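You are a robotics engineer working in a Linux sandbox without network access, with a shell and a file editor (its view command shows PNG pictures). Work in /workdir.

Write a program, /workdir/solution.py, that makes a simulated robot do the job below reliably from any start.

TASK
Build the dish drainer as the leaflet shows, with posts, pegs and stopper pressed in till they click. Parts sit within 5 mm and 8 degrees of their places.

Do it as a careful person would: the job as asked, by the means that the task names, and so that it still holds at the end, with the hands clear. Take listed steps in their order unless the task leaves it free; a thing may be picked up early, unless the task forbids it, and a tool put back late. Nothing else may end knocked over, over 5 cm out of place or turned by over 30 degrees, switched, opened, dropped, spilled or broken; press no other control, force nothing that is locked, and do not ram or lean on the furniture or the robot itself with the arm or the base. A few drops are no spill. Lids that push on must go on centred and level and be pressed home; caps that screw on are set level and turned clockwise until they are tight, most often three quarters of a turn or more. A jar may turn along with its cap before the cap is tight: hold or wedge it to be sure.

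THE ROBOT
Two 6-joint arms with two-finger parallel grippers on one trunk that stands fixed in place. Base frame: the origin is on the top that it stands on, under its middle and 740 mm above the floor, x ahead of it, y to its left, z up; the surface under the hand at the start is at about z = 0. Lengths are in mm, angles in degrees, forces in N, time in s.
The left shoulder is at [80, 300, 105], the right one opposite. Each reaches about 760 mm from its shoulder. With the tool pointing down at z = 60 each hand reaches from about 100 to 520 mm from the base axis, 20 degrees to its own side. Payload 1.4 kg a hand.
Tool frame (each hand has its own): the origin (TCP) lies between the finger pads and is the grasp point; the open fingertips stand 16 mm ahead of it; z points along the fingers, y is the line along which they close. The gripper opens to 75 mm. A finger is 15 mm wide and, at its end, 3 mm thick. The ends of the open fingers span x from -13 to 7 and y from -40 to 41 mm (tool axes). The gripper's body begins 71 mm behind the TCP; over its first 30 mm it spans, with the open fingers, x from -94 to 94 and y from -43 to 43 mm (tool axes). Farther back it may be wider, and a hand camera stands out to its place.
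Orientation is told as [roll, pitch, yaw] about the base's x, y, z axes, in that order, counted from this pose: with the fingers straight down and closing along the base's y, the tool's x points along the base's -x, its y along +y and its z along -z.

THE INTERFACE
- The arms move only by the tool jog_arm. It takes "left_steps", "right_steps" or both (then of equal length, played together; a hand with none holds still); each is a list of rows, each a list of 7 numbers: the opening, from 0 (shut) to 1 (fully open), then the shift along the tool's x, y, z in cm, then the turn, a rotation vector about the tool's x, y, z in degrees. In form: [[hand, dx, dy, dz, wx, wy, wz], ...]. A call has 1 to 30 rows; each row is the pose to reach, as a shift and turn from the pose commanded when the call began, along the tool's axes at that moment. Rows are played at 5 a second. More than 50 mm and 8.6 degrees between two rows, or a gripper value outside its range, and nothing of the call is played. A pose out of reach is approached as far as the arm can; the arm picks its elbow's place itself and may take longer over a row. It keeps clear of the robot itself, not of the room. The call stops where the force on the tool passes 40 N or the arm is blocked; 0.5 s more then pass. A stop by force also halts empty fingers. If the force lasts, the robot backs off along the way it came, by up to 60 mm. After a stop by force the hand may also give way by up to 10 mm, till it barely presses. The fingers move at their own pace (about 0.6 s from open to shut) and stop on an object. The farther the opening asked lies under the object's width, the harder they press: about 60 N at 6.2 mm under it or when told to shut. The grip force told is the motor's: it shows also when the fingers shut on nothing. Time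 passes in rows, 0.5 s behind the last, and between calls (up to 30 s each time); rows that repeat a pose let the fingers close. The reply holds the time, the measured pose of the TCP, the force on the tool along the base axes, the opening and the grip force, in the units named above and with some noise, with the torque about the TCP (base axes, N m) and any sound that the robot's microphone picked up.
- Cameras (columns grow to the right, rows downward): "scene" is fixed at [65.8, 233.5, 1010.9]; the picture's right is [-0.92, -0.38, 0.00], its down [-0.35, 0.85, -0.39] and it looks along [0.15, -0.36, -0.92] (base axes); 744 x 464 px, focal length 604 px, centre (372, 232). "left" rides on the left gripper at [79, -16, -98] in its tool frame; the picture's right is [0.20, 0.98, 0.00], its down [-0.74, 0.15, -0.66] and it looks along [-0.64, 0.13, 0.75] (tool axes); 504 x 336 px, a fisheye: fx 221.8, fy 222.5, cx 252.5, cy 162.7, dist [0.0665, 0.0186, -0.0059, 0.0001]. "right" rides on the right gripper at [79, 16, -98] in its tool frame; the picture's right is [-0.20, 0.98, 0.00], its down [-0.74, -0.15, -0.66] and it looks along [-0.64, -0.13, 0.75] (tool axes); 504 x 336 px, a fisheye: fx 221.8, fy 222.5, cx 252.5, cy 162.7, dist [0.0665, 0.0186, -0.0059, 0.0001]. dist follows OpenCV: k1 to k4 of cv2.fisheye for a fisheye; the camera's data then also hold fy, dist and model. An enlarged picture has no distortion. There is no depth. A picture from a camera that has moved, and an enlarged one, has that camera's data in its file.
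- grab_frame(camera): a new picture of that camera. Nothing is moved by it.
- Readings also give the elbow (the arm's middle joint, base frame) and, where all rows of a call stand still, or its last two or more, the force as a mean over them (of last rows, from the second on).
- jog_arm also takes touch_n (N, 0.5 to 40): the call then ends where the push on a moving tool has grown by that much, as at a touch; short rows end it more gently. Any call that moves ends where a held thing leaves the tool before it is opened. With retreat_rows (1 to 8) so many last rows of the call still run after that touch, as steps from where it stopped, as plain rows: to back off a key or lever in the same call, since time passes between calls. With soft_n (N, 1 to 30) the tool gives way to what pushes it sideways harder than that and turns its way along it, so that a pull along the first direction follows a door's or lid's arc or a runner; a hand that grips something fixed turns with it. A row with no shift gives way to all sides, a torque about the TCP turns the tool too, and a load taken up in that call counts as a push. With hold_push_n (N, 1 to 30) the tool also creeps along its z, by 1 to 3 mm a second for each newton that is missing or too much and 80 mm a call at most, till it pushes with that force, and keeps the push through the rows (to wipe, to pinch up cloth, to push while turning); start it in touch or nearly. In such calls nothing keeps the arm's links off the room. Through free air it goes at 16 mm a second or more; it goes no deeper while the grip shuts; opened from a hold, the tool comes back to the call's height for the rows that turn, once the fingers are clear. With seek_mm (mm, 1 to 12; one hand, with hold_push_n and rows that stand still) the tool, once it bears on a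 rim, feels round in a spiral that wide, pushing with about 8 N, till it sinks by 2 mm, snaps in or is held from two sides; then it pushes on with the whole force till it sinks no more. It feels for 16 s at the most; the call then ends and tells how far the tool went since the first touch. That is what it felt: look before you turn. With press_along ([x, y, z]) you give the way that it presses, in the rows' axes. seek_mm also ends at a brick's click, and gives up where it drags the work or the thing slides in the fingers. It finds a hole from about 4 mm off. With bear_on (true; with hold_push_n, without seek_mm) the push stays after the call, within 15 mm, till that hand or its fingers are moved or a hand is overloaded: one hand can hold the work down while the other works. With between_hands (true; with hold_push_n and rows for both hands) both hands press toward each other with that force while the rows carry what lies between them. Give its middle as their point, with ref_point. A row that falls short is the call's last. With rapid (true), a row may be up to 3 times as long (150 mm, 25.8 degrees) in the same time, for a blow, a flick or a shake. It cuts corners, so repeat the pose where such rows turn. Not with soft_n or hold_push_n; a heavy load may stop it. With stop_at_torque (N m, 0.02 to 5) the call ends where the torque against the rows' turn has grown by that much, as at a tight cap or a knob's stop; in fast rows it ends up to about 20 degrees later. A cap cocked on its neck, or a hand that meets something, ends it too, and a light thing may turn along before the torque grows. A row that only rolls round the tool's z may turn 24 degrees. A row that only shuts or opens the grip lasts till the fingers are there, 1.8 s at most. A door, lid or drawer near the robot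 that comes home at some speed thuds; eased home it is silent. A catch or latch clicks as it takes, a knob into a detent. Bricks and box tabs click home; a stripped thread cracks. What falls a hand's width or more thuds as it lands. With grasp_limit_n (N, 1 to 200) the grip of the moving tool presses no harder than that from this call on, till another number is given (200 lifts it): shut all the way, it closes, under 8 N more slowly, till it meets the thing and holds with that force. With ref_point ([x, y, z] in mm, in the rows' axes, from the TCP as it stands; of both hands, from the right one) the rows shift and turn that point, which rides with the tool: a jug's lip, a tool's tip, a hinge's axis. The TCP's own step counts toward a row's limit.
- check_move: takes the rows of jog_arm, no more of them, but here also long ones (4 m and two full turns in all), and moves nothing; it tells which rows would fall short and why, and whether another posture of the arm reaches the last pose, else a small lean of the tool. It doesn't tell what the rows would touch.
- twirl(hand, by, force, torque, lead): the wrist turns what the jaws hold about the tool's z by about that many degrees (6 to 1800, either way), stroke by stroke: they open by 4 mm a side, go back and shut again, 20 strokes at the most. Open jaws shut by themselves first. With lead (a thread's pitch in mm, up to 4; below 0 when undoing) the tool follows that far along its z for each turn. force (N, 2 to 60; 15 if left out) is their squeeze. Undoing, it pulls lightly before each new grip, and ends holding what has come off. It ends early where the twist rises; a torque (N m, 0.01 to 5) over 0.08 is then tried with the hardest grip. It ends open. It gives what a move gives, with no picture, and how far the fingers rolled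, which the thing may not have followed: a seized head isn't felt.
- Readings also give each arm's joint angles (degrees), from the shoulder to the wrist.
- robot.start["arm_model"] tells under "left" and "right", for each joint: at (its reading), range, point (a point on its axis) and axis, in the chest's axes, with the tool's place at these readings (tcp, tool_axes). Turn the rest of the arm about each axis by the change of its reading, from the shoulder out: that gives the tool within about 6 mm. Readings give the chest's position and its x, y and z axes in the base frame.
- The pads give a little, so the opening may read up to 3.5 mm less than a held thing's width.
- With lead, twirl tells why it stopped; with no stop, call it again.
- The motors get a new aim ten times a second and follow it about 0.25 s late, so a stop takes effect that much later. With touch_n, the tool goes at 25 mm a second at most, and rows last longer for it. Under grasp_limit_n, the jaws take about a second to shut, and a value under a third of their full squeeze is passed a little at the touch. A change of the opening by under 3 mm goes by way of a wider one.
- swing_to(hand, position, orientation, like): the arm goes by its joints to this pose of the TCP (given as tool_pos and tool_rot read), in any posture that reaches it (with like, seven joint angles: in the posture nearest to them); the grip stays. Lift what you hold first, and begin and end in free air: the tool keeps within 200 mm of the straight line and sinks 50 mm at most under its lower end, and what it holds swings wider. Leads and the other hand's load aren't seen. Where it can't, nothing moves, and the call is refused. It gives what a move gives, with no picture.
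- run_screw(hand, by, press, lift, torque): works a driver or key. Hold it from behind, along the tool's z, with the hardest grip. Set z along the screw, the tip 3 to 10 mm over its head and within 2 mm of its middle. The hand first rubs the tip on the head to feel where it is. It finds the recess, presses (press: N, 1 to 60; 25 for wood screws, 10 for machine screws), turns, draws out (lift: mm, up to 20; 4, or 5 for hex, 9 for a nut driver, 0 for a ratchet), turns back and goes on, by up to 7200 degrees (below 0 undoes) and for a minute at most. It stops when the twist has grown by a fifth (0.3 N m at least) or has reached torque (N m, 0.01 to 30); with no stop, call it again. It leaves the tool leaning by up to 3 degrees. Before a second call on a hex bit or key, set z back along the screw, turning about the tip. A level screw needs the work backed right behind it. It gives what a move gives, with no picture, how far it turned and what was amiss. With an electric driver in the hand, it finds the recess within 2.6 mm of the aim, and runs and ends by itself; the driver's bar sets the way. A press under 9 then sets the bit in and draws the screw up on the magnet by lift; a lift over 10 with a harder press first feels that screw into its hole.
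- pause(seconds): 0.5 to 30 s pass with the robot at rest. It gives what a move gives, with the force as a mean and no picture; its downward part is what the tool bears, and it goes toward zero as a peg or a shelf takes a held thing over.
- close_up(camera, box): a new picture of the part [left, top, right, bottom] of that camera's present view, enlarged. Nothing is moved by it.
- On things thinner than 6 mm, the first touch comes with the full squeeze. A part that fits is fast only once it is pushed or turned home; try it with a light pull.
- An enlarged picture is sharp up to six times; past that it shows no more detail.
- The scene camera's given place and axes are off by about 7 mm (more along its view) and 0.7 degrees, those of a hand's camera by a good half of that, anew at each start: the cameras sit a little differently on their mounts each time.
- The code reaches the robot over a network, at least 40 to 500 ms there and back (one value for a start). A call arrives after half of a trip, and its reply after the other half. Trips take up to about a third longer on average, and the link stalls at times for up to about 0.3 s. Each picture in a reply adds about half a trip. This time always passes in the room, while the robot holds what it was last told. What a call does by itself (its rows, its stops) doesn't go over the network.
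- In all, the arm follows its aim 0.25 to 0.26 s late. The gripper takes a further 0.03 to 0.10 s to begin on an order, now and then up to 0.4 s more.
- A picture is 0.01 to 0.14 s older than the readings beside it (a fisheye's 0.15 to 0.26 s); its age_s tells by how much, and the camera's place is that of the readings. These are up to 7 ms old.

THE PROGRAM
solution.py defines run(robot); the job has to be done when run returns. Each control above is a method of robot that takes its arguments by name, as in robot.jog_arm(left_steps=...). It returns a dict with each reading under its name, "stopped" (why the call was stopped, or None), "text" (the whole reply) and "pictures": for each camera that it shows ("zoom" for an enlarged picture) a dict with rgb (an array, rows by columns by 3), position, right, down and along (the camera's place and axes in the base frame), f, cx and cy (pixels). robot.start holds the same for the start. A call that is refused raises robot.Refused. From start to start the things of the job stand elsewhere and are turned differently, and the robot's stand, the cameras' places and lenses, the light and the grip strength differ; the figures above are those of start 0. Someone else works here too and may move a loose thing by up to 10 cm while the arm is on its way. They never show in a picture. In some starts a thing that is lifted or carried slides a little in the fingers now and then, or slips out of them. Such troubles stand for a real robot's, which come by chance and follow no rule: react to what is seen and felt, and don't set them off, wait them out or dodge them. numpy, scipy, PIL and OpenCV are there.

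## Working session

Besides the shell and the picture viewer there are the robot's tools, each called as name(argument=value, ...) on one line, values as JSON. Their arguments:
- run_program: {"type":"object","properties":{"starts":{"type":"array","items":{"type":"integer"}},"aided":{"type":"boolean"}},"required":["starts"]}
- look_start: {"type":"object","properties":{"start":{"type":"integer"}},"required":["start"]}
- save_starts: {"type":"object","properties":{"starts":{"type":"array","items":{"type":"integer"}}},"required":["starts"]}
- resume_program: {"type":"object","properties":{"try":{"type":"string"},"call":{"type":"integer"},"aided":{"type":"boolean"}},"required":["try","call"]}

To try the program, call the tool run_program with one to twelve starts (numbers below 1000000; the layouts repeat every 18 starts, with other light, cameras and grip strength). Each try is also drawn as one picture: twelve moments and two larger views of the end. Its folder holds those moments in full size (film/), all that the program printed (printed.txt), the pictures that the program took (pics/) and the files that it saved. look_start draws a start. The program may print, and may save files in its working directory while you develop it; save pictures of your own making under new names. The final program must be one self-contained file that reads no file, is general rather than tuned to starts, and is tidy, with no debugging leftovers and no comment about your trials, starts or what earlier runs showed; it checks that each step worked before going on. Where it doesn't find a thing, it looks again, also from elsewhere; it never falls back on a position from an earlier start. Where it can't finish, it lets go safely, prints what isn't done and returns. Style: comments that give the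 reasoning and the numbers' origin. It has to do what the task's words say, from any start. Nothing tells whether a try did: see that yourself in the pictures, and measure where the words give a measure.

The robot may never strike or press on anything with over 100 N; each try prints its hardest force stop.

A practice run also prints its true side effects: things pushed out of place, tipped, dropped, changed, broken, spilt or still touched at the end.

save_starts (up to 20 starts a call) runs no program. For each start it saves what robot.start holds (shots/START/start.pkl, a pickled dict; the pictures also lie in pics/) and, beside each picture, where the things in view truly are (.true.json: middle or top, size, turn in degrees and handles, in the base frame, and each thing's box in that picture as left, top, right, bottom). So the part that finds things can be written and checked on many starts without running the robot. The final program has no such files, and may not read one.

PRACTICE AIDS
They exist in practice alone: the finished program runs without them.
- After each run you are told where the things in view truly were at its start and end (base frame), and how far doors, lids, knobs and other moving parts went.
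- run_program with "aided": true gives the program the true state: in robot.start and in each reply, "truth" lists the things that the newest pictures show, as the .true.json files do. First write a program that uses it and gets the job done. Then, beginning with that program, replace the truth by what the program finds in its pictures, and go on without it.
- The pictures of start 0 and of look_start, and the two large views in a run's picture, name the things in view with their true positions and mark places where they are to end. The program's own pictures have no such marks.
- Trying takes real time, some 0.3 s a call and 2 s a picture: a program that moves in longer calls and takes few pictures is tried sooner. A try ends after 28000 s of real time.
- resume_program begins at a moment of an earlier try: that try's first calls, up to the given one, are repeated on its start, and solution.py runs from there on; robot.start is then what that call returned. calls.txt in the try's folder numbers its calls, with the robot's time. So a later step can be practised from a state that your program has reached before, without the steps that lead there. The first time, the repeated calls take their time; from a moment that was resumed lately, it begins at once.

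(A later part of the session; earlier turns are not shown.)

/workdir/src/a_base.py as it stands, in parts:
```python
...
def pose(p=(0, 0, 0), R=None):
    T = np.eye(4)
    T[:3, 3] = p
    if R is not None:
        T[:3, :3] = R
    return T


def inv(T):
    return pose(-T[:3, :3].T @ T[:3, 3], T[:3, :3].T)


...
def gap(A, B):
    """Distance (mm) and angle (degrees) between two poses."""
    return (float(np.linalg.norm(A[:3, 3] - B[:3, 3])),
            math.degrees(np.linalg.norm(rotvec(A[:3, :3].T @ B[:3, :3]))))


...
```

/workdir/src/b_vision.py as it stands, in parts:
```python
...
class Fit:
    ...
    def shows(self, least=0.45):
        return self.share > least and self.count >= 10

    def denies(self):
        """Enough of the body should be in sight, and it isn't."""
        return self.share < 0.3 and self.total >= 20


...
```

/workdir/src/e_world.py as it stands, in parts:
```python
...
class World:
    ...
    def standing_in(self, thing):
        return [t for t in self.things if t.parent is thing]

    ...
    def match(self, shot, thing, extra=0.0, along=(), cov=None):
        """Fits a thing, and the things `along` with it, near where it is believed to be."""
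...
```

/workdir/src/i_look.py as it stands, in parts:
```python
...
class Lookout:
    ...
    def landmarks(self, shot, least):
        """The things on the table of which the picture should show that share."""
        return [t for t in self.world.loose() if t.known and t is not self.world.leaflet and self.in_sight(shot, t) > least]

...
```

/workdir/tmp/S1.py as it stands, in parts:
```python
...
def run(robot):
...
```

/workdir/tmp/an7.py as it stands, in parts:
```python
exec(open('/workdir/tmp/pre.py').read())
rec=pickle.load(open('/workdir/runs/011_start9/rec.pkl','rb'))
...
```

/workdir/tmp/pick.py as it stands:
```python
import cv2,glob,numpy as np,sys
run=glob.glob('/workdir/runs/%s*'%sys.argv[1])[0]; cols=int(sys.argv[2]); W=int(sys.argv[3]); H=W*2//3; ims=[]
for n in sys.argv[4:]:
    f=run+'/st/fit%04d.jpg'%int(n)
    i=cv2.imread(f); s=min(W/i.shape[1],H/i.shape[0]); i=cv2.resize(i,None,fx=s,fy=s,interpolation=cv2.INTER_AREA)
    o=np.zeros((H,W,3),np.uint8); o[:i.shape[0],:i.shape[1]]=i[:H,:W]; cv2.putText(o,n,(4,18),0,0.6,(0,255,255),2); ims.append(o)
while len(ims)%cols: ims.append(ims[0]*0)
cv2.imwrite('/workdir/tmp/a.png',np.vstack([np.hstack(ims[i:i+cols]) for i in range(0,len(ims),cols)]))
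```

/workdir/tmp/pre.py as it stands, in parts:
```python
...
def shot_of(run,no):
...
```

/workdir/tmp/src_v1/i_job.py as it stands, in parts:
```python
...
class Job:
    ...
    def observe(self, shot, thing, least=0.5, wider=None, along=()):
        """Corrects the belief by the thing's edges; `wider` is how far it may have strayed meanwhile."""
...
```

```bash
cd /workdir && cat src/b_vision.py | sed -n 230,449p; cat tmp/pre.py
```

```text
            owner += [k + 1] * len(p)
            sharp += [is_face] * len(p)
    if not X:
        return np.zeros((0, 3)), np.zeros((0, 3)), np.array([], str)
    ids = np.zeros((view.h, view.w), np.uint8)
    paint = [(far, k + 1, uv) for k, (_, pieces) in enumerate(layers) for far, _, uv in pieces]
    for _, k, uv in sorted(paint, key=lambda item: -item[0]):
        cv2.fillPoly(ids, [uv], k, shift=4)
    if blocked is not None:
        ids[blocked] = 255
    X, tan, kind, owner, sharp = np.vstack(X), np.vstack(tan), np.array(kind), np.array(owner), np.array(sharp)
    uv, normal = edge_pixels(view, T, X, tan)
    ok = view.inside(uv) & (apply(T, X)[:, 2] > 5)

    def id_at(offset):
        px = np.round(uv + offset * normal).astype(int)
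        return ids[np.clip(px[:, 1], 0, view.h - 1), np.clip(px[:, 0], 0, view.w - 1)]

    inner, outer = id_at(-1.5), id_at(2.2)
    colours = np.array([''] + [colour for colour, _ in layers] + [''] * (255 - len(layers)))
    ok &= (inner == owner) & (outer != 255)
    ok &= np.where(sharp, (outer == owner) | (outer == 0) | (colours[outer] == 'teal'),
                   colours[outer] != colours[owner])
    on_tray = np.isin(kind, ('white', 'pink', 'purple', 'yellow')) & (colours[outer] == 'teal')
    kind = np.where(on_tray, np.char.add(kind, ' on teal'), kind)
    keep = np.flatnonzero(ok)
    if len(keep) > most:
        keep = keep[np.linspace(0, len(keep) - 1, most).astype(int)]
    return X[keep], tan[keep], kind[keep]


def edge_pixels(view, T, X, tan):
    """Pixels and outward normals; loops run clockwise in the picture, so outward is to the left."""
    uv = view.project(apply(T, X))
    d = unit(view.project(apply(T, X + 0.2 * tan)) - uv)
    return uv, np.stack([d[:, 1], -d[:, 0]], 1)


def nudged(T, x):
    """T after a shift x[:3] and a turn x[3:] along its own axes."""
    return T @ pose(x[:3], rot(x[3:]))


def twist(A, B):
    """The nudge that takes A to B."""
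    D = inv(A) @ B
    return np.r_[D[:3, 3], rotvec(D)]


def adjoint(T):
    """Maps a small motion along the axes of T's own frame to the frame that T is given in."""
    R, p = T[:3, :3], T[:3, 3]
    A = np.zeros((6, 6))
    A[:3, :3] = A[3:, 3:] = R
    A[:3, 3:] = np.cross(p, R.T).T
    return A


def spread(shift, turn):
    """Covariance of a pose that is unsure by `shift` (mm) and `turn` (degrees)."""
    return np.diag(np.r_[np.broadcast_to(shift, 3), np.radians(np.broadcast_to(turn, 3))] ** 2)


def moved_to(cov, T):
    """A covariance along the axes of T's own frame, for the frame that T is given in."""
    return adjoint(T) @ cov @ adjoint(T).T


def pixel_rates(view, T, X):
    """How each point's pixel moves with a nudge of T: points by 2 by 6."""
    uv = view.project(apply(T, X))
    steps = np.diag([0.01] * 3 + [1e-4] * 3)
    return np.stack([(view.project(apply(nudged(T, s), X)) - uv) / s.sum() for s in steps], -1)


def find_edges(view, uv, normal, kind, reach):
    """Along each normal, the offset to the best edge of its kind, and that edge's strength."""
    s = np.arange(-reach - 2.5, reach + 2.51, 0.5)
    line = uv[:, None] + s[None, :, None] * normal[:, None]
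    side = np.stack([-normal[:, 1], normal[:, 0]], 1)[:, None]
    light = sum(look_up(view.light, line + k * side) for k in (-0.8, 0, 0.8)) / 3
    c = light ** (1 / 2.2)
    slope = np.zeros((len(uv), len(s) - 8))
    right = np.zeros_like(slope)
    for name in set(kind):
        m = kind == name
        colour, mix = EDGE_KINDS.get(name, (name, None))
        drop = light[m][:, 3:-5] - light[m][:, 5:-3]
        score = colour_score(c[m], colour)
        if mix is None:  # dark channels count for more, as they do in the picture's values
            usual = c[m].mean(1, keepdims=True) + 0.15
            scale = (usual.max(-1, keepdims=True) / usual) ** 1.2
            # A round part darkens towards its outline, so a change along its own colour counts for less.
            own = unit((light[m] * score[..., None] ** 2).sum(1, keepdims=True) * scale)
            slope[m] = np.linalg.norm(drop * scale - 0.5 * (drop * scale * own).sum(-1, keepdims=True) * own, axis=-1)
            # The part may mirror the tray, or the tray may shine: one of the two scores tells them apart.
            scores = [score] + ([colour_score(c[m], 'tinged')] if name.endswith('on teal') else [])
            right[m] = np.max([np.maximum(v[:, :-8], v[:, 1:-7]) * (1 - np.minimum(v[:, 8:], v[:, 7:-1])) for v in scores], 0)
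        else:
            slope[m] = drop @ np.array(mix, np.float32)
            right[m] = np.maximum(score[:, :-8], score[:, 1:-7])
        if name == 'teal top':  # beyond it lies more of the tray or a hole
            right[m] *= np.maximum(score, soft(c[m].max(-1), 0.45, 0.3))[:, 8:]
    s = s[4:-4]
    peak = (slope[:, 1:-1] >= slope[:, :-2]) & (slope[:, 1:-1] > slope[:, 2:])
    power = np.where(peak, slope[:, 1:-1], 0) * right[:, 1:-1] / (2.2 * c.max(-1)[:, 5:-5] ** 1.2 + 0.05)
    best = np.argmax(np.sqrt(np.maximum(power, 0)) * np.exp(-0.5 * (s[1:-1] / reach) ** 2), 1)
    rows = np.arange(len(uv))
    a, b, d = (slope[rows, best + k] for k in range(3))
    offset = s[best + 1] + 0.25 * (a - d) / np.minimum(a - 2 * b + d, -1e-6)
    return np.clip(offset, -reach, reach), power[rows, best]


def outbid(uv, normal, offset):
    """Which points have found an edge that lies nearer to another edge of the model.

    A rail's side is as white as its top or as grey as the table, so of its two edges often only one shows.
    """
    i, j = np.nonzero((cdist(uv + offset[:, None] * normal, uv) < np.hypot(offset, 2.5)[:, None]) & (normal @ normal.T > 0.9))
    apart = ((uv[j] - uv[i]) * normal[i]).sum(1)
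    lost = np.zeros(len(uv), bool)
    lost[i[(np.abs(apart) > 0.5) & (np.abs(offset[i] - apart) < np.abs(offset[i]))]] = True
    return lost


class Fit:
    """A body's pose in the camera's frame, and the share and count of its `total` edge points that matched.

    `info` and `pull` are what the picture alone tells: curvature and slope of its log-likelihood at T.
    """

    def __init__(self, T, info=None, pull=None, share=0.0, count=0, total=0):
        self.T, self.info, self.pull = T, info, pull
        self.share, self.count, self.total = share, count, total
        self.surprise = 0.0  # the squared number of standard deviations from the expected pose

    def shows(self, least=0.45):
        return self.share > least and self.count >= 10

    def denies(self):
        """Enough of the body should be in sight, and it isn't."""
        return self.share < 0.3 and self.total >= 20


def refine(view, body, T, prior, cov, others=(), blocked=None, reaches=(6, 4, 2.5, 2, 2)):
    """Pulls the model's edges onto the picture's, held by the prior pose and its covariance."""
    hold = np.linalg.inv(cov + 1e-12 * np.eye(6))
    px = max(view.f[0] / 450, 1.0) if view.dist is None else 1.0
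    for k, reach in enumerate(reaches):
        if k % 2 == 0:
            X, tan, kind = edge_points(view, body, T, others, blocked)
        if len(X) < 8:
            return Fit(T)
        uv, normal = edge_pixels(view, T, X, tan)
        offset, power = find_edges(view, uv, normal, kind, reach * px)
        J = np.einsum('ni,nij->nj', normal, pixel_rates(view, T, X))
        spare = outbid(uv, normal, offset) & (power > 0.03) & np.char.startswith(kind, 'white')
        trust = soft(power, 0.015, 0.07) * ~spare
        back, x = twist(T, prior), np.zeros(6)
        for scale in (0.6, 0.35, 0.22):
            miss = offset - J @ x
            # Neighbouring points share their errors, so each counts as 0.7 px of noise.
            w = trust / (1 + (miss / (scale * reach * px)) ** 2) ** 2 / (0.7 * px) ** 2
            info = J.T @ (J * w[:, None])
            x = np.linalg.solve(info + hold, J.T @ (w * offset) + hold @ back)
        T = nudged(T, x)
    hit = ((np.abs(offset - J @ x) < 0.9 * px) & (trust > 0.3))[~spare]
    return Fit(T, info, J.T @ (w * (offset - J @ x)), float(hit.mean()), int(hit.sum()), len(hit))


def guesses(view, body, prior, cov, others=(), blocked=None, keep=4):
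    """Likely poses: random draws from the prior, scored on blurred edges and drawn again more narrowly."""
    X, tan, kind = edge_points(view, body, prior, others, blocked, most=260)
    if len(X) < 8:
        return []
    rng = np.random.default_rng(1)
    uv, normal = edge_pixels(view, prior, X, tan)
    J = pixel_rates(view, prior, X)
    root = np.linalg.cholesky(cov + 1e-12 * np.eye(6))
    moves = J @ root
    metric = np.einsum('nij,nik->jk', moves, moves) / len(X)
    sizes, axes = np.linalg.eigh(metric)
    z, width = rng.normal(size=(1500, 6)) * 1.2, math.sqrt(sizes[-1])
    if width < 1.5:  # within the reach of a plain refinement
        return []
    seen = np.ones((view.h, view.w), np.float32) if blocked is None else (~blocked).astype(np.float32)
    for blur in np.geomspace(max(width / 3.5, 1.5), 1.2, 3):
        at = uv + (z @ moves.reshape(-1, 6).T).reshape(len(z), -1, 2)
        score = -0.004 * len(X) * (z ** 2).sum(1)
        for name in set(kind):
            m = kind == name
            colour, mix = EDGE_KINDS.get(name, (name, None))
            level = 0.5 * view.colour(colour) if mix is None or name in ('teal', 'wood') else view.img @ np.float32(mix)
            level = cv2.GaussianBlur(level, (0, 0), blur)
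            there = cv2.GaussianBlur(view.colour(colour) * seen, (0, 0), blur)
            step = blur * normal[m]
            drop = look_up(level, at[:, m] - step) - look_up(level, at[:, m] + step)
            score += (np.tanh(drop / 0.15) * look_up(there, at[:, m] - step) * view.inside(at[:, m], 0)).sum(1)
        ranked, best = z[np.argsort(-score)[:300]], []
        while len(ranked) and len(best) < 12:
            best.append(ranked[0])
            d = ranked - ranked[0]
            ranked = ranked[np.einsum('ni,ij,nj->n', d, metric, d) > (2 * blur) ** 2]
        jitter = axes * np.minimum(0.7, 0.8 * blur / np.sqrt(np.maximum(sizes, 1e-9)))
        z = np.repeat(best, 80, 0)
        z += rng.normal(size=z.shape) @ jitter.T * (np.arange(len(z)) % 80 > 0)[:, None]
    return [nudged(prior, root @ b) for b in best[:keep]]


def locate(view, body, prior, cov, others=(), blocked=None):
    """The best fit of a body near its prior pose."""
    hold = np.linalg.inv(cov + 1e-12 * np.eye(6))
    fits = [refine(view, body, T, prior, cov, others, blocked)
            for T in [prior] + guesses(view, body, prior, cov, others, blocked)]
    for fit in fits:
        x = twist(prior, fit.T)
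        fit.surprise = x @ hold @ x
    # Beyond a hundred, more edge points are no more proof: they share their errors.
    weight = 100 / max(100, *(fit.total for fit in fits))
    return max(fits, key=lambda fit: weight * fit.count * (0.5 + fit.share) - 0.7 * fit.surprise)
import glob
exec(''.join(open(f).read() for f in sorted(glob.glob('/workdir/src/*.py')))+open('/workdir/tmp/dev.py').read())
def truth(i):
    seen={}
    for c in ['scene','left','right']:
        for t in json.load(open(f'/workdir/shots/{i}/pics/000_{c}.true.json'))['things']: seen[(t['name'],tuple(t['centre']))]=t
    return list(seen.values())
def start(i): return pickle.load(open(f'/workdir/shots/{i}/start.pkl','rb'))
import types
_mod = types.ModuleType('sol'); sys.modules['sol'] = _mod
for _k, _v in list(globals().items()):
    if isinstance(_v, type) and _v.__module__ == __name__: _v.__module__ = 'sol'; setattr(_mod, _k, _v)
class U(pickle.Unpickler):
    def persistent_load(self, k): return None if k == 'robot' else SHAPES[k]
def undump(path): return U(open(path, 'rb')).load()
def shot_of(run,no):
    d=glob.glob('/workdir/runs/%s*'%run)[0]
    w,name,pic,gain,aim=undump(d+'/st/shot%04d.pkl'%no)
    if pic['rgb'].ndim<3: pic['rgb']=cv2.imdecode(pic['rgb'],1)
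    w.belief.P=w.belief.P.astype(float)+1e-9*np.eye(len(w.belief.P))*np.diag(w.belief.P)
    if 'jars' in w.__dict__:
        w.jar_rays=w.rays_to(w.__dict__.pop('jars')); y=w.__dict__.pop('wall'); w.wall_rays=w.rays_to([(100,y,0),(500,y,0)]) if y else []
    for t in w.things: t.__dict__.setdefault('given_up',False); t.__dict__.setdefault('home',False); t.__dict__.setdefault('leads',[]); t.__dict__.setdefault('shots',[])
    s=Shot(w,name,pic); 
    if np.abs(aim-np.eye(4)).max()>1e-9:
        fake=types.SimpleNamespace(view=types.SimpleNamespace(gain=gain,given=s.view.given@inv(aim))); s=Shot(w,name,pic,fake)
    s.no=no
    return w,s
def keep(*a): pass
def show(*a): pass
def mark(*a): pass
def brief(t): return t
```

```bash
cd /workdir && ls runs | tr '\n' ' ' | cut -c1-3000; echo; ls runs/040_start148 runs/040_start148/st | head -30; df -h /workdir | tail -1; nproc; free -g
```

```text
002_start0 003_start8 004_start0 005_start8 006_start5 007_start5 008_start0 008_start5 009_start5 010_start3 010_start5 010_start9 011_start9 012_start3 013_start9 014_start9 015_start0 016_start0 017_start7 018_start0 019_start0 020_start25 021_start30 022_start21 022_start23 022_start28 023_start18 023_start19 023_start20 023_start22 023_start24 023_start41 024_start26 024_start27 024_start29 024_start31 024_start32 024_start33 024_start34 024_start35 024_start37 024_start38 024_start39 024_start42 025_start100 025_start101 025_start102 025_start103 025_start104 025_start105 025_start106 025_start107 025_start108 025_start109 025_start110 025_start111 026_start43 026_start44 026_start45 026_start46 026_start48 026_start50 026_start54 026_start55 026_start57 026_start58 026_start59 026_start60 027_start58 028_start58 029_start57 030_start57 031_start57 032_start44 032_start47 032_start49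 032_start51 032_start52 032_start53 032_start55 032_start56 032_start58 032_start59 032_start60 032_start61 033_start62 033_start63 033_start64 033_start65 033_start66 033_start67 033_start68 033_start69 033_start70 033_start71 033_start72 033_start73 034_start64 034_start69 034_start73 034_start74 034_start75 034_start76 034_start77 034_start78 034_start79 034_start80 034_start81 034_start82 035_start83 035_start84 035_start85 035_start86 035_start87 035_start88 035_start89 035_start90 035_start91 035_start92 035_start93 035_start94 036_start126 036_start127 036_start128 036_start129 036_start134 036_start136 036_start138 036_start140 036_start143 036_start95 036_start98 036_start99 037_start112 037_start113 037_start117 037_start118 037_start119 037_start120 037_start123 037_start127 037_start145 037_start163 037_start96 037_start97 038_start114 038_start115 038_start116 038_start121 038_start122 038_start124 038_start125 038_start130 038_start131 038_start132 038_start133 038_start135 039_start124 039_start131 040_start116 040_start118 040_start124 040_start131 040_start137 040_start139 040_start141 040_start142 040_start144 040_start146 040_start147 040_start148 

runs/040_start148:
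calls.txt
film.png
log.txt
printed.txt
rec.pkl
solution.py
st

runs/040_start148/st:
fit0008.jpg
fit0010.jpg
fit0012.jpg
fit0015.jpg
fit0017.jpg
fit0018.jpg
fit0024.jpg
fit0030.jpg
fit0035.jpg
fit0042.jpg
fit0044.jpg
fit0051.jpg
fit0056.jpg
fit0062.jpg
fit0064.jpg
fit0070.jpg
fit0075.jpg
fit0082.jpg
fit0084.jpg
fit0091.jpg
/dev/vda        252G   12G   70G  15% /
2
               total        used        free      shared  buff/cache   available
Mem:               3           0           1           0           2           3
Swap:              0           0           0
```

```bash
cd /workdir && python3 tmp/pick.py 040_start148 2 800 8 10 12 15 17 24
```

```text
(no output)
```

View /workdir/tmp/a.png

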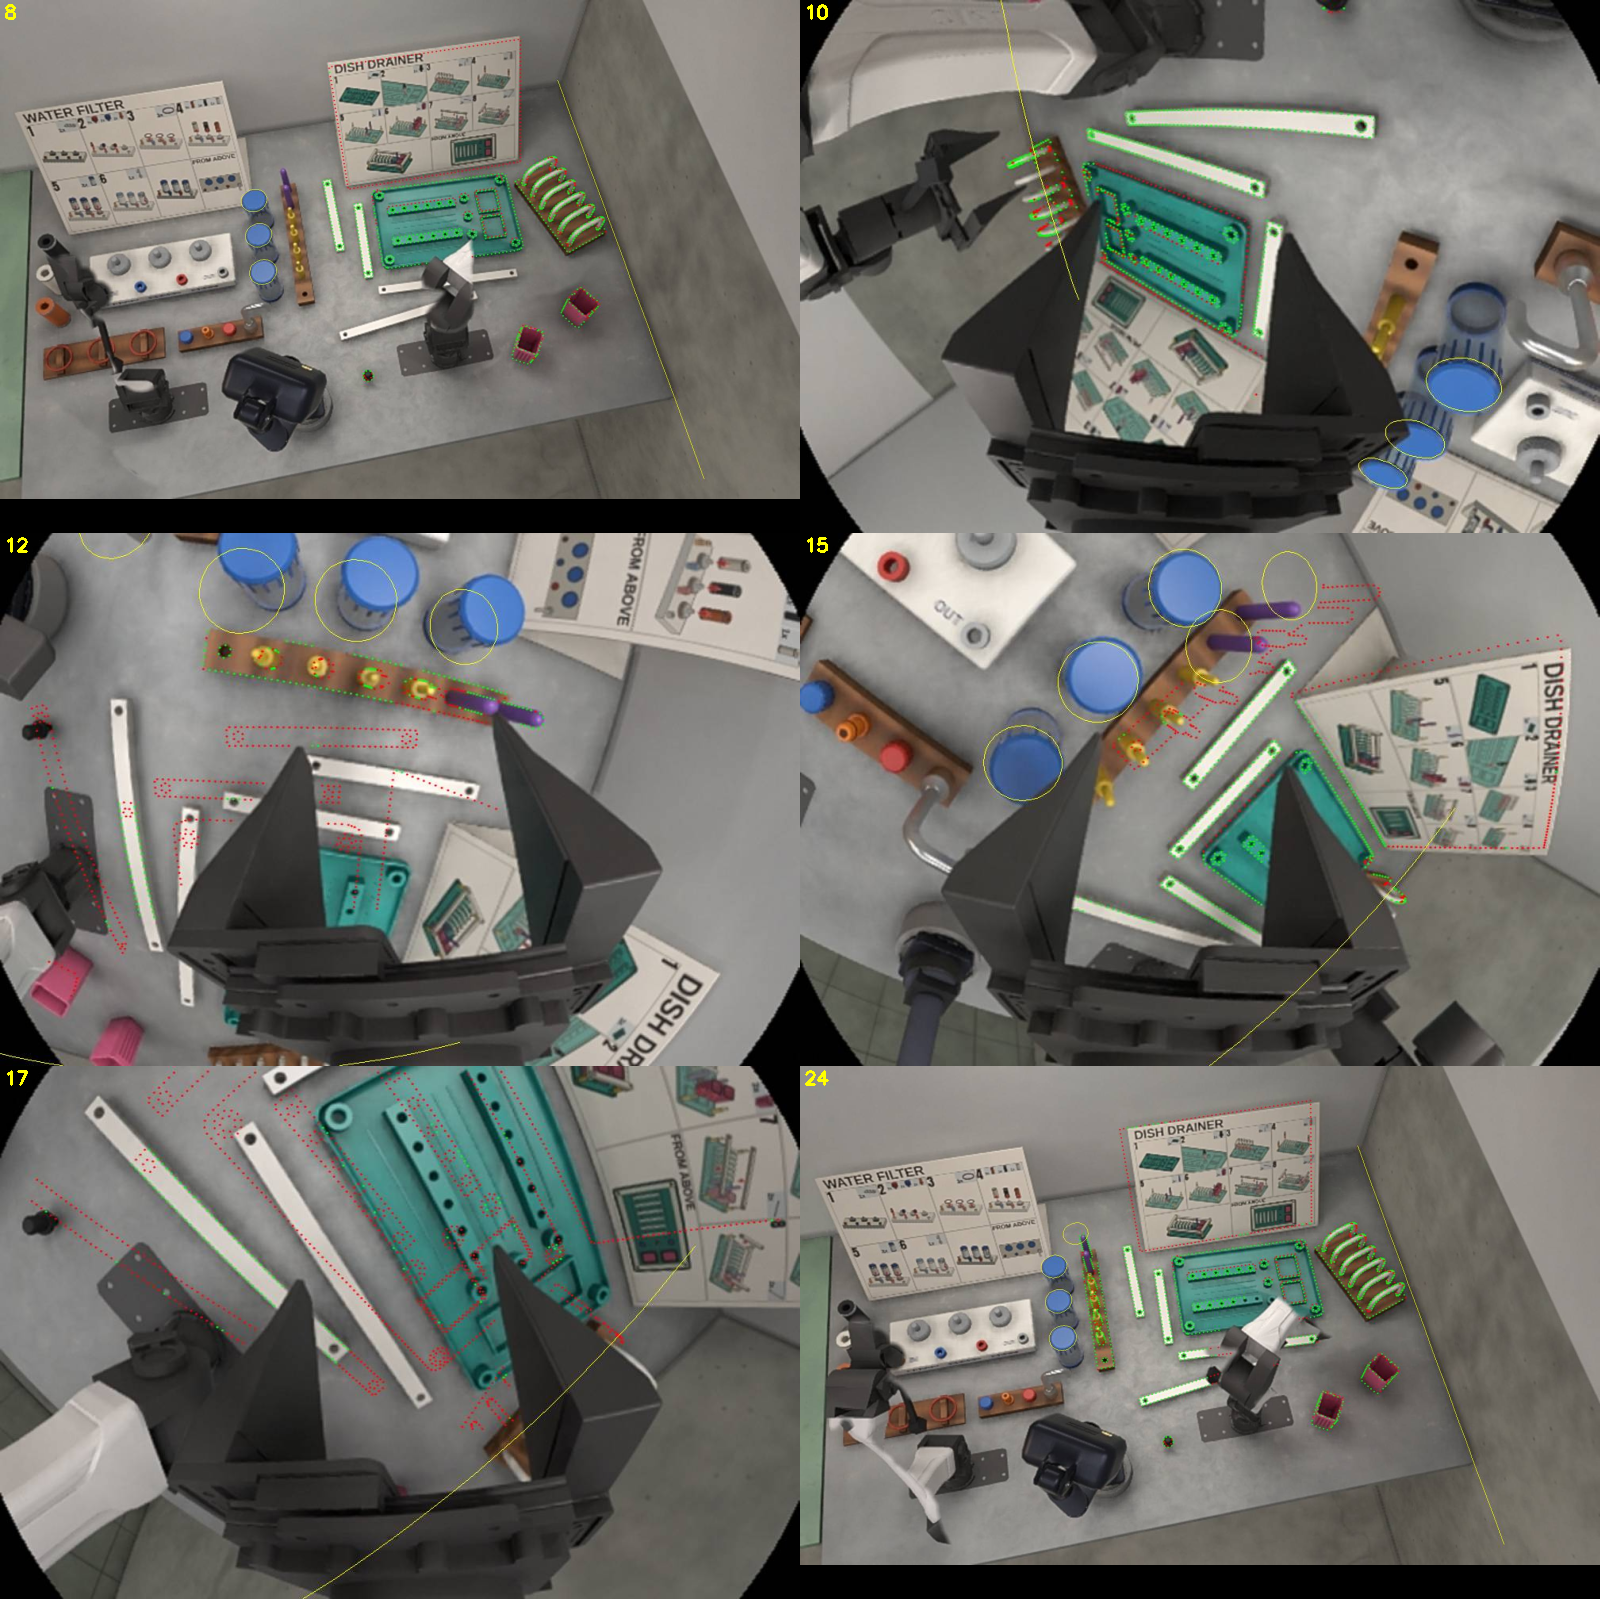

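```bash
cd /workdir && cat > tmp/w20.py <<'E'
import glob,re,sys,os
for f in sorted(glob.glob('/workdir/runs/0[34][0-9]_*/log.txt')):
    L=open(f).read().split('\n'); run=f.split('/')[-2]
    if not any('wall' in l for l in L[:3]): continue
    out=[]
    for cam in ('left','right'):
        rows=[(int(m[1]),m[2],float(m[3]),int(m[4]),m[5]) for l in L for m in [re.match(r'\[(\d+) \d+\]\s+see %s ([a-z ]+) ([\d.]+) (\d+) .* (True|False)$'%cam,l)] if m]
        if not rows: continue
        calls=sorted({r[0] for r in rows})
        s=''
        for c in calls:
            g=[r for r in rows if r[0]==c]
            s+=' %d:'%c+','.join('%s%.1f'%({'long rail':'L','short rail':'S','tray':'T','holder':'H','rack':'R','cup':'c','stopper':'s'}.get(r[1],r[1]),r[2])+('' if r[4]=='True' else 'x') for r in g if r[3] or r[2])
            if any(r[4]=='True' for r in g): break
        out.append(cam[0]+s)
    print(run[:3]+'_'+run[9:],' | '.join(out))
E
python3 tmp/w20.py
```

```text
032_44 l 13:T0.7,R0.8,L1.0,L1.0,S1.0,s0.9 | r 10:H0.8,L1.0,L1.0,s1.0
032_47 l 10:T0.8,H0.9,S1.0,S1.0 | r 12:T0.8,R0.8,L1.0,L1.0,c0.1x
032_49 l 13:H0.9,S1.0,S1.0 | r 11:T0.8,H0.9,L1.0,S1.0,S1.0,s0.9
032_51 l 10:T0.6,H1.0,R0.7,L1.0,S1.0,c0.9,s1.0 | r 14:T0.9,L1.0,S1.0
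032_52 l 10:T0.6,H0.9,R0.7,L1.0,S1.0,c0.8 | r 14:T0.9,H0.9,L1.0,L1.0,S1.0,S1.0,s0.9x
032_53 l 10:T0.8,H0.9,R0.7,L1.0,S1.0,S1.0,c0.7 | r 14:T0.8,R0.8,L1.0,L1.0
032_55 l 10:H0.9,L1.0,S1.0,S1.0,s0.8 | r 12:T0.9,R0.9,L1.0,L1.0,c0.9
032_56 l 10:H0.9,S1.0,S1.0 | r 12:T0.9,L1.0,L1.0
032_58 l 10:T0.6,H0.9,R0.7,L1.0,S1.0,s0.9 | r 14:T0.9,R0.8,L1.0,L0.9,S1.0,s1.0
032_59 l 10:T0.7,H0.9,R0.7,L1.0,S1.0,S1.0 | r 12:T0.9,L1.0,L1.0,c0.7
032_60 l 10:T0.9,H0.9,S1.0,S1.0 | r 12:T0.8,R0.7,L1.0,L1.0,c0.8,s0.9
032_61 l 10:T0.7,H0.9,R0.8,L1.0,S1.0,S1.0,c0.9,c0.7,s0.8 | r 14:T0.9,L1.0,L1.0
034_64 l 10:R0.7,c1.0,c0.8 | r 17:T0.9,H0.9,c1.0,c0.8
034_69 l 10:T0.8,H0.9,L1.0,L1.0,S1.0,S1.0,s0.8 | r 12:T0.9,L1.0,L1.0,c0.8
034_73 l 10:H0.9,L1.0 | r 12:T0.9,R0.8,L1.0,S1.0,c0.8
034_74 l 18:H0.9,S1.0 | r 10:H0.8,L1.0,L1.0,S1.0,s0.8
034_75 l 10:T0.8,H0.9,R0.7,L1.0,L1.0,S1.0,c0.7,s0.9 | r 12:T0.8,R0.8,L1.0,L1.0
034_76 l 10:T0.6,H0.9,R0.7,s0.9 | r 16:T0.8,L1.0,L1.0
034_77 l 10:T0.6,H0.9,R0.7,S1.0,S1.0,s1.0 | r 14:T0.8,R0.7,L1.0,L1.0
034_78 l 10:H0.9,R0.7,L1.0,L1.0,S1.0,c0.8,s1.0 | r 14:T0.8,R0.8,L1.0,L1.0,c0.9,s0.8
034_79 l 10:H0.9,S1.0,S1.0,s0.9 | r 12:T0.9,R0.8,L1.0,L1.0
034_80 l 11:T0.6,R0.9,L1.0,c0.8 | r 15:T0.9,R0.8,L1.0,L1.0,S1.0,c0.8
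034_81 l 10:H0.9,L1.0,S1.0,S1.0 | r 12:T0.9,R0.8,L1.0,L1.0
034_82 l 10:H0.9,L1.0,S1.0,S1.0,s0.9 | r 12:T0.9,R0.8,L1.0,L1.0,c0.9
035_83 l 10:T0.6,H0.9,R0.6,L1.0,c0.9,s0.8 | r 14:T0.8,R0.8,L1.0,L1.0,c1.0,s0.9
035_84 l 10:H0.9,L1.0,S1.0,S1.0,s0.9 | r 12:T0.8,L1.0,c0.8,c0.9
035_85 l 10:H0.9,S1.0,S1.0 | r 12:T0.8,R0.8,L1.0,L1.0,s0.9
035_86 l 10:H0.9,S1.0,S1.0 | r 12:T0.8,L1.0,L1.0,c0.9
035_87 l 10:T0.6,H0.9,R0.6,L1.0,S1.0,c0.8,s0.9 | r 14:T0.9,L1.0,S1.0
035_88 l 10:T0.7,H0.9,R0.6,L1.0,L1.0,S1.0 | r 12:T0.9,L1.0,L1.0,S1.0,c0.8,s0.9
035_89 l 13:T0.7,H0.9,R0.8,L1.0,S1.0,S1.0,c0.8 | r 10:T0.7,H0.8,L1.0,S1.0,S1.0
035_90 l 10:H0.9,S1.0,S1.0 | r 12:T0.9,L1.0,L1.0,c0.8
035_91 l 10:T1.0,H0.9,L1.0,L1.0,S1.0,S1.0 | r 15:T0.7,L1.0,L1.0,S1.0
035_92 l 10:T0.7,H0.9,R0.8,L1.0,S1.0,S1.0,c0.7,c0.9 | r 14:T0.8,R0.8,L1.0,L1.0
035_93 l 10:T0.8,H0.8,R0.8,S1.0,S1.0,c0.9,c0.6,s0.9 | r 14:T0.8,R0.8,L1.0,L1.0,S0.7,s0.9
035_94 l 10:T0.6,H0.9,R0.7,S1.0,s0.9 | r 14:T0.9,R0.8,L1.0,c0.8
036_126 l 10:H0.9,S1.0,S1.0 | r 12:T0.7,L1.0,L1.0,c0.8
036_127 l 10:R0.5,L1.0,c0.7 | r 14:T0.8,R0.8,L1.0,c0.9,c1.0
036_128 l 10:H0.9,S1.0,S1.0 | r 12:T0.9,L1.0,L1.0
036_129 l 10:T0.8,H0.9,R0.8,L1.0,L1.0,S1.0,c0.8,s0.8 | r 12:T0.9,R0.8,L0.8,L0.9,c0.8
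036_134 l 11:R0.8 | r 16:T0.8,R0.8,L1.0,L1.0,c0.8
036_136 l 10:H0.9,L1.0,L1.0,S1.0,S1.0,s0.9 | r 12:T0.9,R0.8,L1.0,L1.0,c0.8
036_138 l 10:H0.9,L1.0,L1.0,S1.0,S1.0,s0.8 | r 12:T0.8,L1.0,L1.0,c0.8
036_140 l 10:H0.9,S1.0,s0.9 | r 12:T0.8,L1.0,L1.0,c0.9
036_143 l 10:T0.7,H0.9,R0.8,L1.0,S1.0,S1.0,c0.7 | r 14:T0.8,R0.8,L1.0,L1.0
036_95 l 10:T0.8,R0.7,S1.0,S1.0,c0.5x,c0.4x,s0.8 | r 14:T0.8,R0.8,L1.0,L1.0
036_98 l 11:R0.9 | r 16:T0.8,R0.8,L1.0,L1.0,c0.9
036_99 l 10:H0.9,S1.0,S1.0 | r 12:T0.9,R0.8,L1.0
037_112 l 10:T0.6,H0.8,R0.7,L1.0,s0.9 | r 14:T0.9,R0.8,L0.9,L0.8,S1.0,s0.9
037_113 l 10:T0.6,R0.6,L1.0,S1.0,s0.8 | r 14:T0.9,R0.8,L1.0,L1.0
037_117 l 20:T0.7,H0.8,L1.0,S1.0,S1.0 | r 10:T0.8,H0.8,L1.0,S1.0,S1.0,s0.9
037_118 l 10:H0.9,L1.0,L1.0,S1.0,S1.0,s0.9 | r 12:T0.7,R0.7,L1.0,L1.0,c0.7
037_119 l 10:T0.7,H0.9,R0.6,L1.0,c1.0,s0.8 | r 14:T0.8,R0.8,L1.0,L1.0,s0.9
037_120 l 10:H0.9,L1.0,L1.0,S1.0,S1.0,s0.8 | r 12:T0.9,L1.0,c0.8
037_123 l 10:T0.8,H0.9,L1.0,L1.0,S1.0,S1.0,s0.9 | r 12:T0.9,R0.8,L1.0,L1.0,c0.8
037_127 l 10:R0.5,L1.0,c0.7 | r 14:T0.7,R0.7,L1.0,c0.9,c1.0
037_145 l 10:R0.7,L1.0,c0.7 | r 14:T0.8,R0.8,L1.0,L1.0,c0.9
037_163 l 10:H0.9,L1.0,S1.0,S1.0,s0.8 | r 12:T0.9,R0.9,L1.0,L1.0,c0.8
037_96 l 10:T0.9,H0.9,S1.0,S1.0 | r 12:T0.9,R0.7,L1.0,L1.0,c0.7,s0.8
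037_97 l 10:H0.9,S1.0,S1.0,s0.8 | r 12:T0.8,R0.7,L1.0,L1.0
040_116 l 10:H0.9,L1.0,L1.0,S1.0,S1.0,s0.9 | r 12:T0.8,R0.8,L1.0,L1.0,c0.9,c0.9
040_118 l 10:H0.9,L1.0,L1.0,S1.0,S1.0,s1.0 | r 12:T0.7,R0.7,L1.0,L1.0,c0.6
040_124 l 12:T0.7,H0.9,R0.6,L1.0,L1.0,S1.0 | r 10:T0.8,L1.0,L1.0,S1.0
040_131 l 10:H0.9,L1.0,S1.0,S1.0,s0.8x | r 12:T0.7,L1.0,L1.0,c0.9,c0.8x
040_137 l 10:T0.8,H0.8,S1.0,S1.0 | r 12:T0.8,R0.6,L1.0,L1.0,c0.5
040_139 l 10:H0.9,S1.0,S1.0 | r 12:T0.9,R0.8,L1.0,L1.0,c0.5x,s0.9
040_141 l 15:T0.8,H0.8,R0.6,L1.0,L1.0,S1.0,S1.0,c0.5x,s0.8 | r 10:T0.9,L1.0,L1.0
040_142 l 10:T0.7,H0.9,R0.8,L1.0,S1.0,c0.7 | r 14:T0.9,L1.0,L1.0,S1.0,c1.0,s0.9
040_144 l 10:H0.9,S1.0,S1.0 | r 12:T0.9,L1.0,L1.0,c0.7
040_146 l 10:H0.9,S1.0,S1.0 | r 12:T0.8,L1.0,L1.0
040_147 l 10:T0.9,R0.7,L1.0,S1.0,S1.0,c1.0 | r 13:T0.8,R0.7,L1.0,S0.2x
040_148 l 10:T0.7,R0.7 | r 12:L0.8,L0.1x,S0.1x,S0.1x
```

```bash
cd /workdir && cat tmp/dev.py | head -40; cat > tmp/t20.py <<'E'
exec(open('/workdir/tmp/pre.py').read())
import re,time
def log(*a): pass
class L(Lookout):
    def __init__(s,w): s.world=w
def old(job,shot,things):
    for t in things: job.observe(shot,t,along=job.world.standing_in(t),least=0.5)
def optA(job,shot,things):
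    b=job.world.belief; before=b.x,b.P
    for k in range(len(things)):
        fits=[job.observe(shot,t,along=job.world.standing_in(t),least=0.5) for t in things[k:]+things[:k]]
        yes,no=sum(f.shows(0.5) for f in fits),sum(f.denies() for f in fits)
        if yes>no or not yes: return
        b.x,b.P=before
runs=[]
for f in sorted(glob.glob('/workdir/runs/0[34][0-9]_*/log.txt')):
    Ls=open(f).read().split('\n'); run=f.split('/')[-2]
    if not any('wall' in l for l in Ls[:3]) or run[:3]<'034': continue
    for cam in ('left','right'):
        c=[int(m[1]) for l in Ls for m in [re.match(r'\[(\d+) \d+\]\s+see %s '%cam,l)] if m]
        if c: runs.append((run,c[0]))
part=int(sys.argv[1])
for run,no in runs[part::2]:
    try: w,s=shot_of(run,no)
    except Exception as e: print(run,no,'skip',repr(e)[:60]); continue
    job=L(w); x,P=w.belief.x,w.belief.P
    allt=job.landmarks(s,0.4); small=[t for t in allt if t.kind not in('tray','holder','rack')]
    if not small: continue
    old(job,s,allt if run!='040_start148' or no!=12 else small[2:]+small[:2]); ref=[inv(s.pose())@t.pose() for t in small]
    out=[]
    for f in (old,optA):
        w.belief.x,w.belief.P=x,P; t0=time.time(); f(job,s,small)
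        out.append('none' if w.belief.x is x else '%.0f'%max(gap(r,inv(s.pose())@t.pose())[0] for r,t in zip(ref,small)))
    print(run,no,''.join(t.kind[0] for t in small),out,flush=True)
E
export OMP_NUM_THREADS=1 OPENBLAS_NUM_THREADS=1; (timeout 550 python3 tmp/t20.py 0 > /tmp/a0.txt 2>&1 & timeout 550 python3 tmp/t20.py 1 > /tmp/a1.txt 2>&1; wait); cat /tmp/a0.txt /tmp/a1.txt | awk '{print $1,$2,$3,$4,$5}' | column -c 200
```

```text
import pickle,os,sys,glob,json
np.set_printoptions(precision=2,suppress=True,linewidth=200)
def overlay(view,body,T,others=(),blocked=None,s=2,img=None,col=None):
    X,tan,kind=edge_points(view,body,T,others,blocked)
    if img is None: img=cv2.resize(view.rgb,None,fx=s,fy=s,interpolation=cv2.INTER_CUBIC)
    if len(X)==0: return img
    uv,n=edge_pixels(view,T,X,tan); off,p=find_edges(view,uv,n,kind,2)
    for a,o,pp in zip(uv,off,p):
        c=col or ((0,255,0) if abs(o)<0.9 and pp>0.03 else (255,0,0))
        cv2.circle(img,tuple(np.round(((a+0.5)*s-0.5)*16).astype(int)),12,c,-1,cv2.LINE_AA,4)
    return img
def sheet(ims,cols,path='tmp/a.png'):
    h=max(i.shape[0] for i in ims);w=max(i.shape[1] for i in ims);rows=-(-len(ims)//cols)
    o=np.zeros((h*rows,w*cols,3),np.uint8)
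    for k,i in enumerate(ims): o[k//cols*h:k//cols*h+i.shape[0],k%cols*w:k%cols*w+i.shape[1]]=i
    cv2.imwrite(path,o[...,::-1])
from scipy.spatial import cKDTree
def fit_params(build,P,free,obs,iters=(6,5,4,3,2,2,2),stiff=0.05,verbose=True):
    """obs: list of dict(view,T,blocked,others?,cov?)"""
    P00=dict(P);P=dict(P)
    for reach in iters:
        cache={}
        H=np.eye(len(free))*stiff; g=np.array([P00[k]-P[k] for k in free],float)*stiff; keep=[]; hits=[]
        for o in obs:
            key=o.get('key')
            if key not in cache:
                a=() if key is None else (key,)
                cache[key]=build(P,*a),[build({**P,k:P[k]+0.2},*a) for k in free]
            B,Bs=cache[key]
            v=o['view'];T=o['T']; px=max(v.f[0]/450,1.0) if v.dist is None else 1.0
            X,tan,kind=edge_points(v,B,T,o.get('others',()),o.get('blocked'),most=3000)
            if len(X)<10: continue
            uv,n=edge_pixels(v,T,X,tan); off,pw=find_edges(v,uv,n,kind,reach*px)
            J=np.einsum('ni,nij->nj',n,pixel_rates(v,T,X))
            def dist(Bk):
                X2,t2,k2=edge_points(v,Bk,T,(),None,spacing=0.8,most=10**6)
                u2,n2=edge_pixels(v,T,X2,t2)
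                d,i=cKDTree(np.c_[u2,n2*4]).query(np.c_[uv,n*4])
                return ((u2[i]-uv)*n2[i]).sum(1),d
            d0,_=dist(B); D=[dist(Bk) for Bk in Bs]bash: column: command not found
```

```bash
cd /workdir && cat /tmp/a0.txt /tmp/a1.txt | sed 's/_start/_/' | paste - - - - | cut -c1-200
```

```text
034_64 10 cc ['4', '4']	034_69 10 llsscs ['2', '2']	034_73 10 l ['12', '12']	034_74 18 s ['1', '1']
034_75 10 llscs ['2', '2']	034_76 10 s ['4', '4']	034_77 10 sss ['48', '7']	034_78 10 llscs ['1', '1']
034_79 10 sss ['1', '1']	034_80 11 lc ['1', '1']	034_81 10 lss ['2', '2']	034_82 10 lsss ['1', '1']
035_83 10 lcs ['2', '2']	035_84 10 lsss ['1', '1']	035_85 10 ss ['3', '3']	035_86 10 ss ['1', '1']
035_87 10 lscs ['0', '0']	035_88 10 lls ['1', '1']	035_89 13 lssc ['1', '1']	035_90 10 ss ['2', '2']
035_91 10 llss ['1', '1']	035_92 10 lsscc ['1', '1']	035_93 10 ssccs ['4', '4']	035_94 10 scs ['2', '2']
036_126 10 ss ['2', '2']	036_127 10 lc ['2', '2']	036_128 10 ss ['1', '1']	036_129 10 llscs ['1', '1']
036_136 10 llsss ['1', '1']	036_138 10 llsss ['0', '0']	036_140 10 ss ['2', '2']	036_143 10 lsscs ['1', '1']
036_95 10 ssccs ['49', '4']	036_99 10 ss ['4', '4']	037_112 10 ls ['3', '3']	037_113 10 lss ['5', '5']
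037_117 20 lss ['4', '4']	037_118 10 llsss ['1', '1']	037_119 10 lcs ['2', '2']	037_120 10 llsss ['0', '0']
037_123 10 llsscs ['1', '1']	037_127 10 lc ['2', '2']	037_145 10 lc ['3', '3']	037_163 10 lsss ['1', '1']
037_96 10 ss ['3', '3']	037_97 10 sss ['4', '4']	040_116 10 llsss ['3', '3']	040_118 10 llsss ['1', '1']
040_124 12 lls ['1', '1']	040_131 10 lsss ['2', '2']	040_137 10 ss ['2', '2']	040_139 10 ss ['3', '3']
040_141 15 llsscs ['1', '1']	040_142 10 lsc ['2', '2']	040_144 10 ss ['1', '1']	040_146 10 ss ['3', '3']
040_147 10 lsscs ['1', '1']	040_148 10 s ['none', 'none']	034_64 17 cc ['3', '3']	034_69 12 llc ['3', '3']
034_73 12 lsc ['3', '3']	034_74 10 llsss ['3', '3']	034_75 12 lls ['40', '1']	034_76 16 llc ['3', '3']
034_77 14 ll ['1', '1']	034_78 14 llcs ['1', '1']	034_79 12 ll ['2', '2']	034_80 15 llsc ['1', '1']
034_81 12 lls ['3', '3']	034_82 12 llc ['1', '1']	035_83 14 llcs ['1', '1']	035_84 12 lcc ['3', '3']
035_85 12 lls ['3', '3']	035_86 12 llc ['2', '2']	035_87 14 ls ['3', '3']	035_88 12 llscs ['1', '1']
035_89 10 lsss ['3', '3']	035_90 12 llc ['2', '2']	035_91 15 llss ['0', '0']	035_92 14 ll ['1', '1']
035_93 14 llss ['1', '1']	035_94 14 lc ['2', '2']	036_126 12 llc ['2', '2']	036_127 14 lcc ['3', '3']
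036_128 12 lls ['3', '3']	036_129 12 llsc ['4', '4']	036_134 16 llc ['1', '1']	036_136 12 llc ['1', '1']
036_138 12 llc ['1', '1']	036_140 12 llc ['4', '4']	036_143 14 ll ['1', '1']	036_95 14 ll ['1', '1']
036_98 16 llc ['0', '0']	036_99 12 ls ['9', '9']	037_112 14 llss ['3', '3']	037_113 14 ll ['1', '1']
037_117 10 lsss ['0', '0']	037_118 12 llc ['1', '1']	037_119 14 lls ['1', '1']	037_120 12 lc ['1', '1']
037_123 12 llc ['4', '4']	037_127 14 lcc ['3', '3']	037_145 14 llc ['0', '0']	037_163 12 llc ['2', '2']
037_96 12 llcs ['2', '2']	037_97 12 ll ['2', '2']	040_116 12 llcc ['2', '2']	040_118 12 llc ['50', '2']
040_124 10 lls ['1', '1']	040_131 12 llcc ['2', '2']	040_137 12 llc ['1', '1']	040_139 12 llcs ['6', '6']
040_141 10 ll ['3', '3']	040_142 14 llscs ['1', '1']	040_144 12 llc ['1', '1']	040_146 12 lls ['3', '3']
040_147 13 lss ['41', '41']	040_148 12 llsscs ['96', '1']		
```

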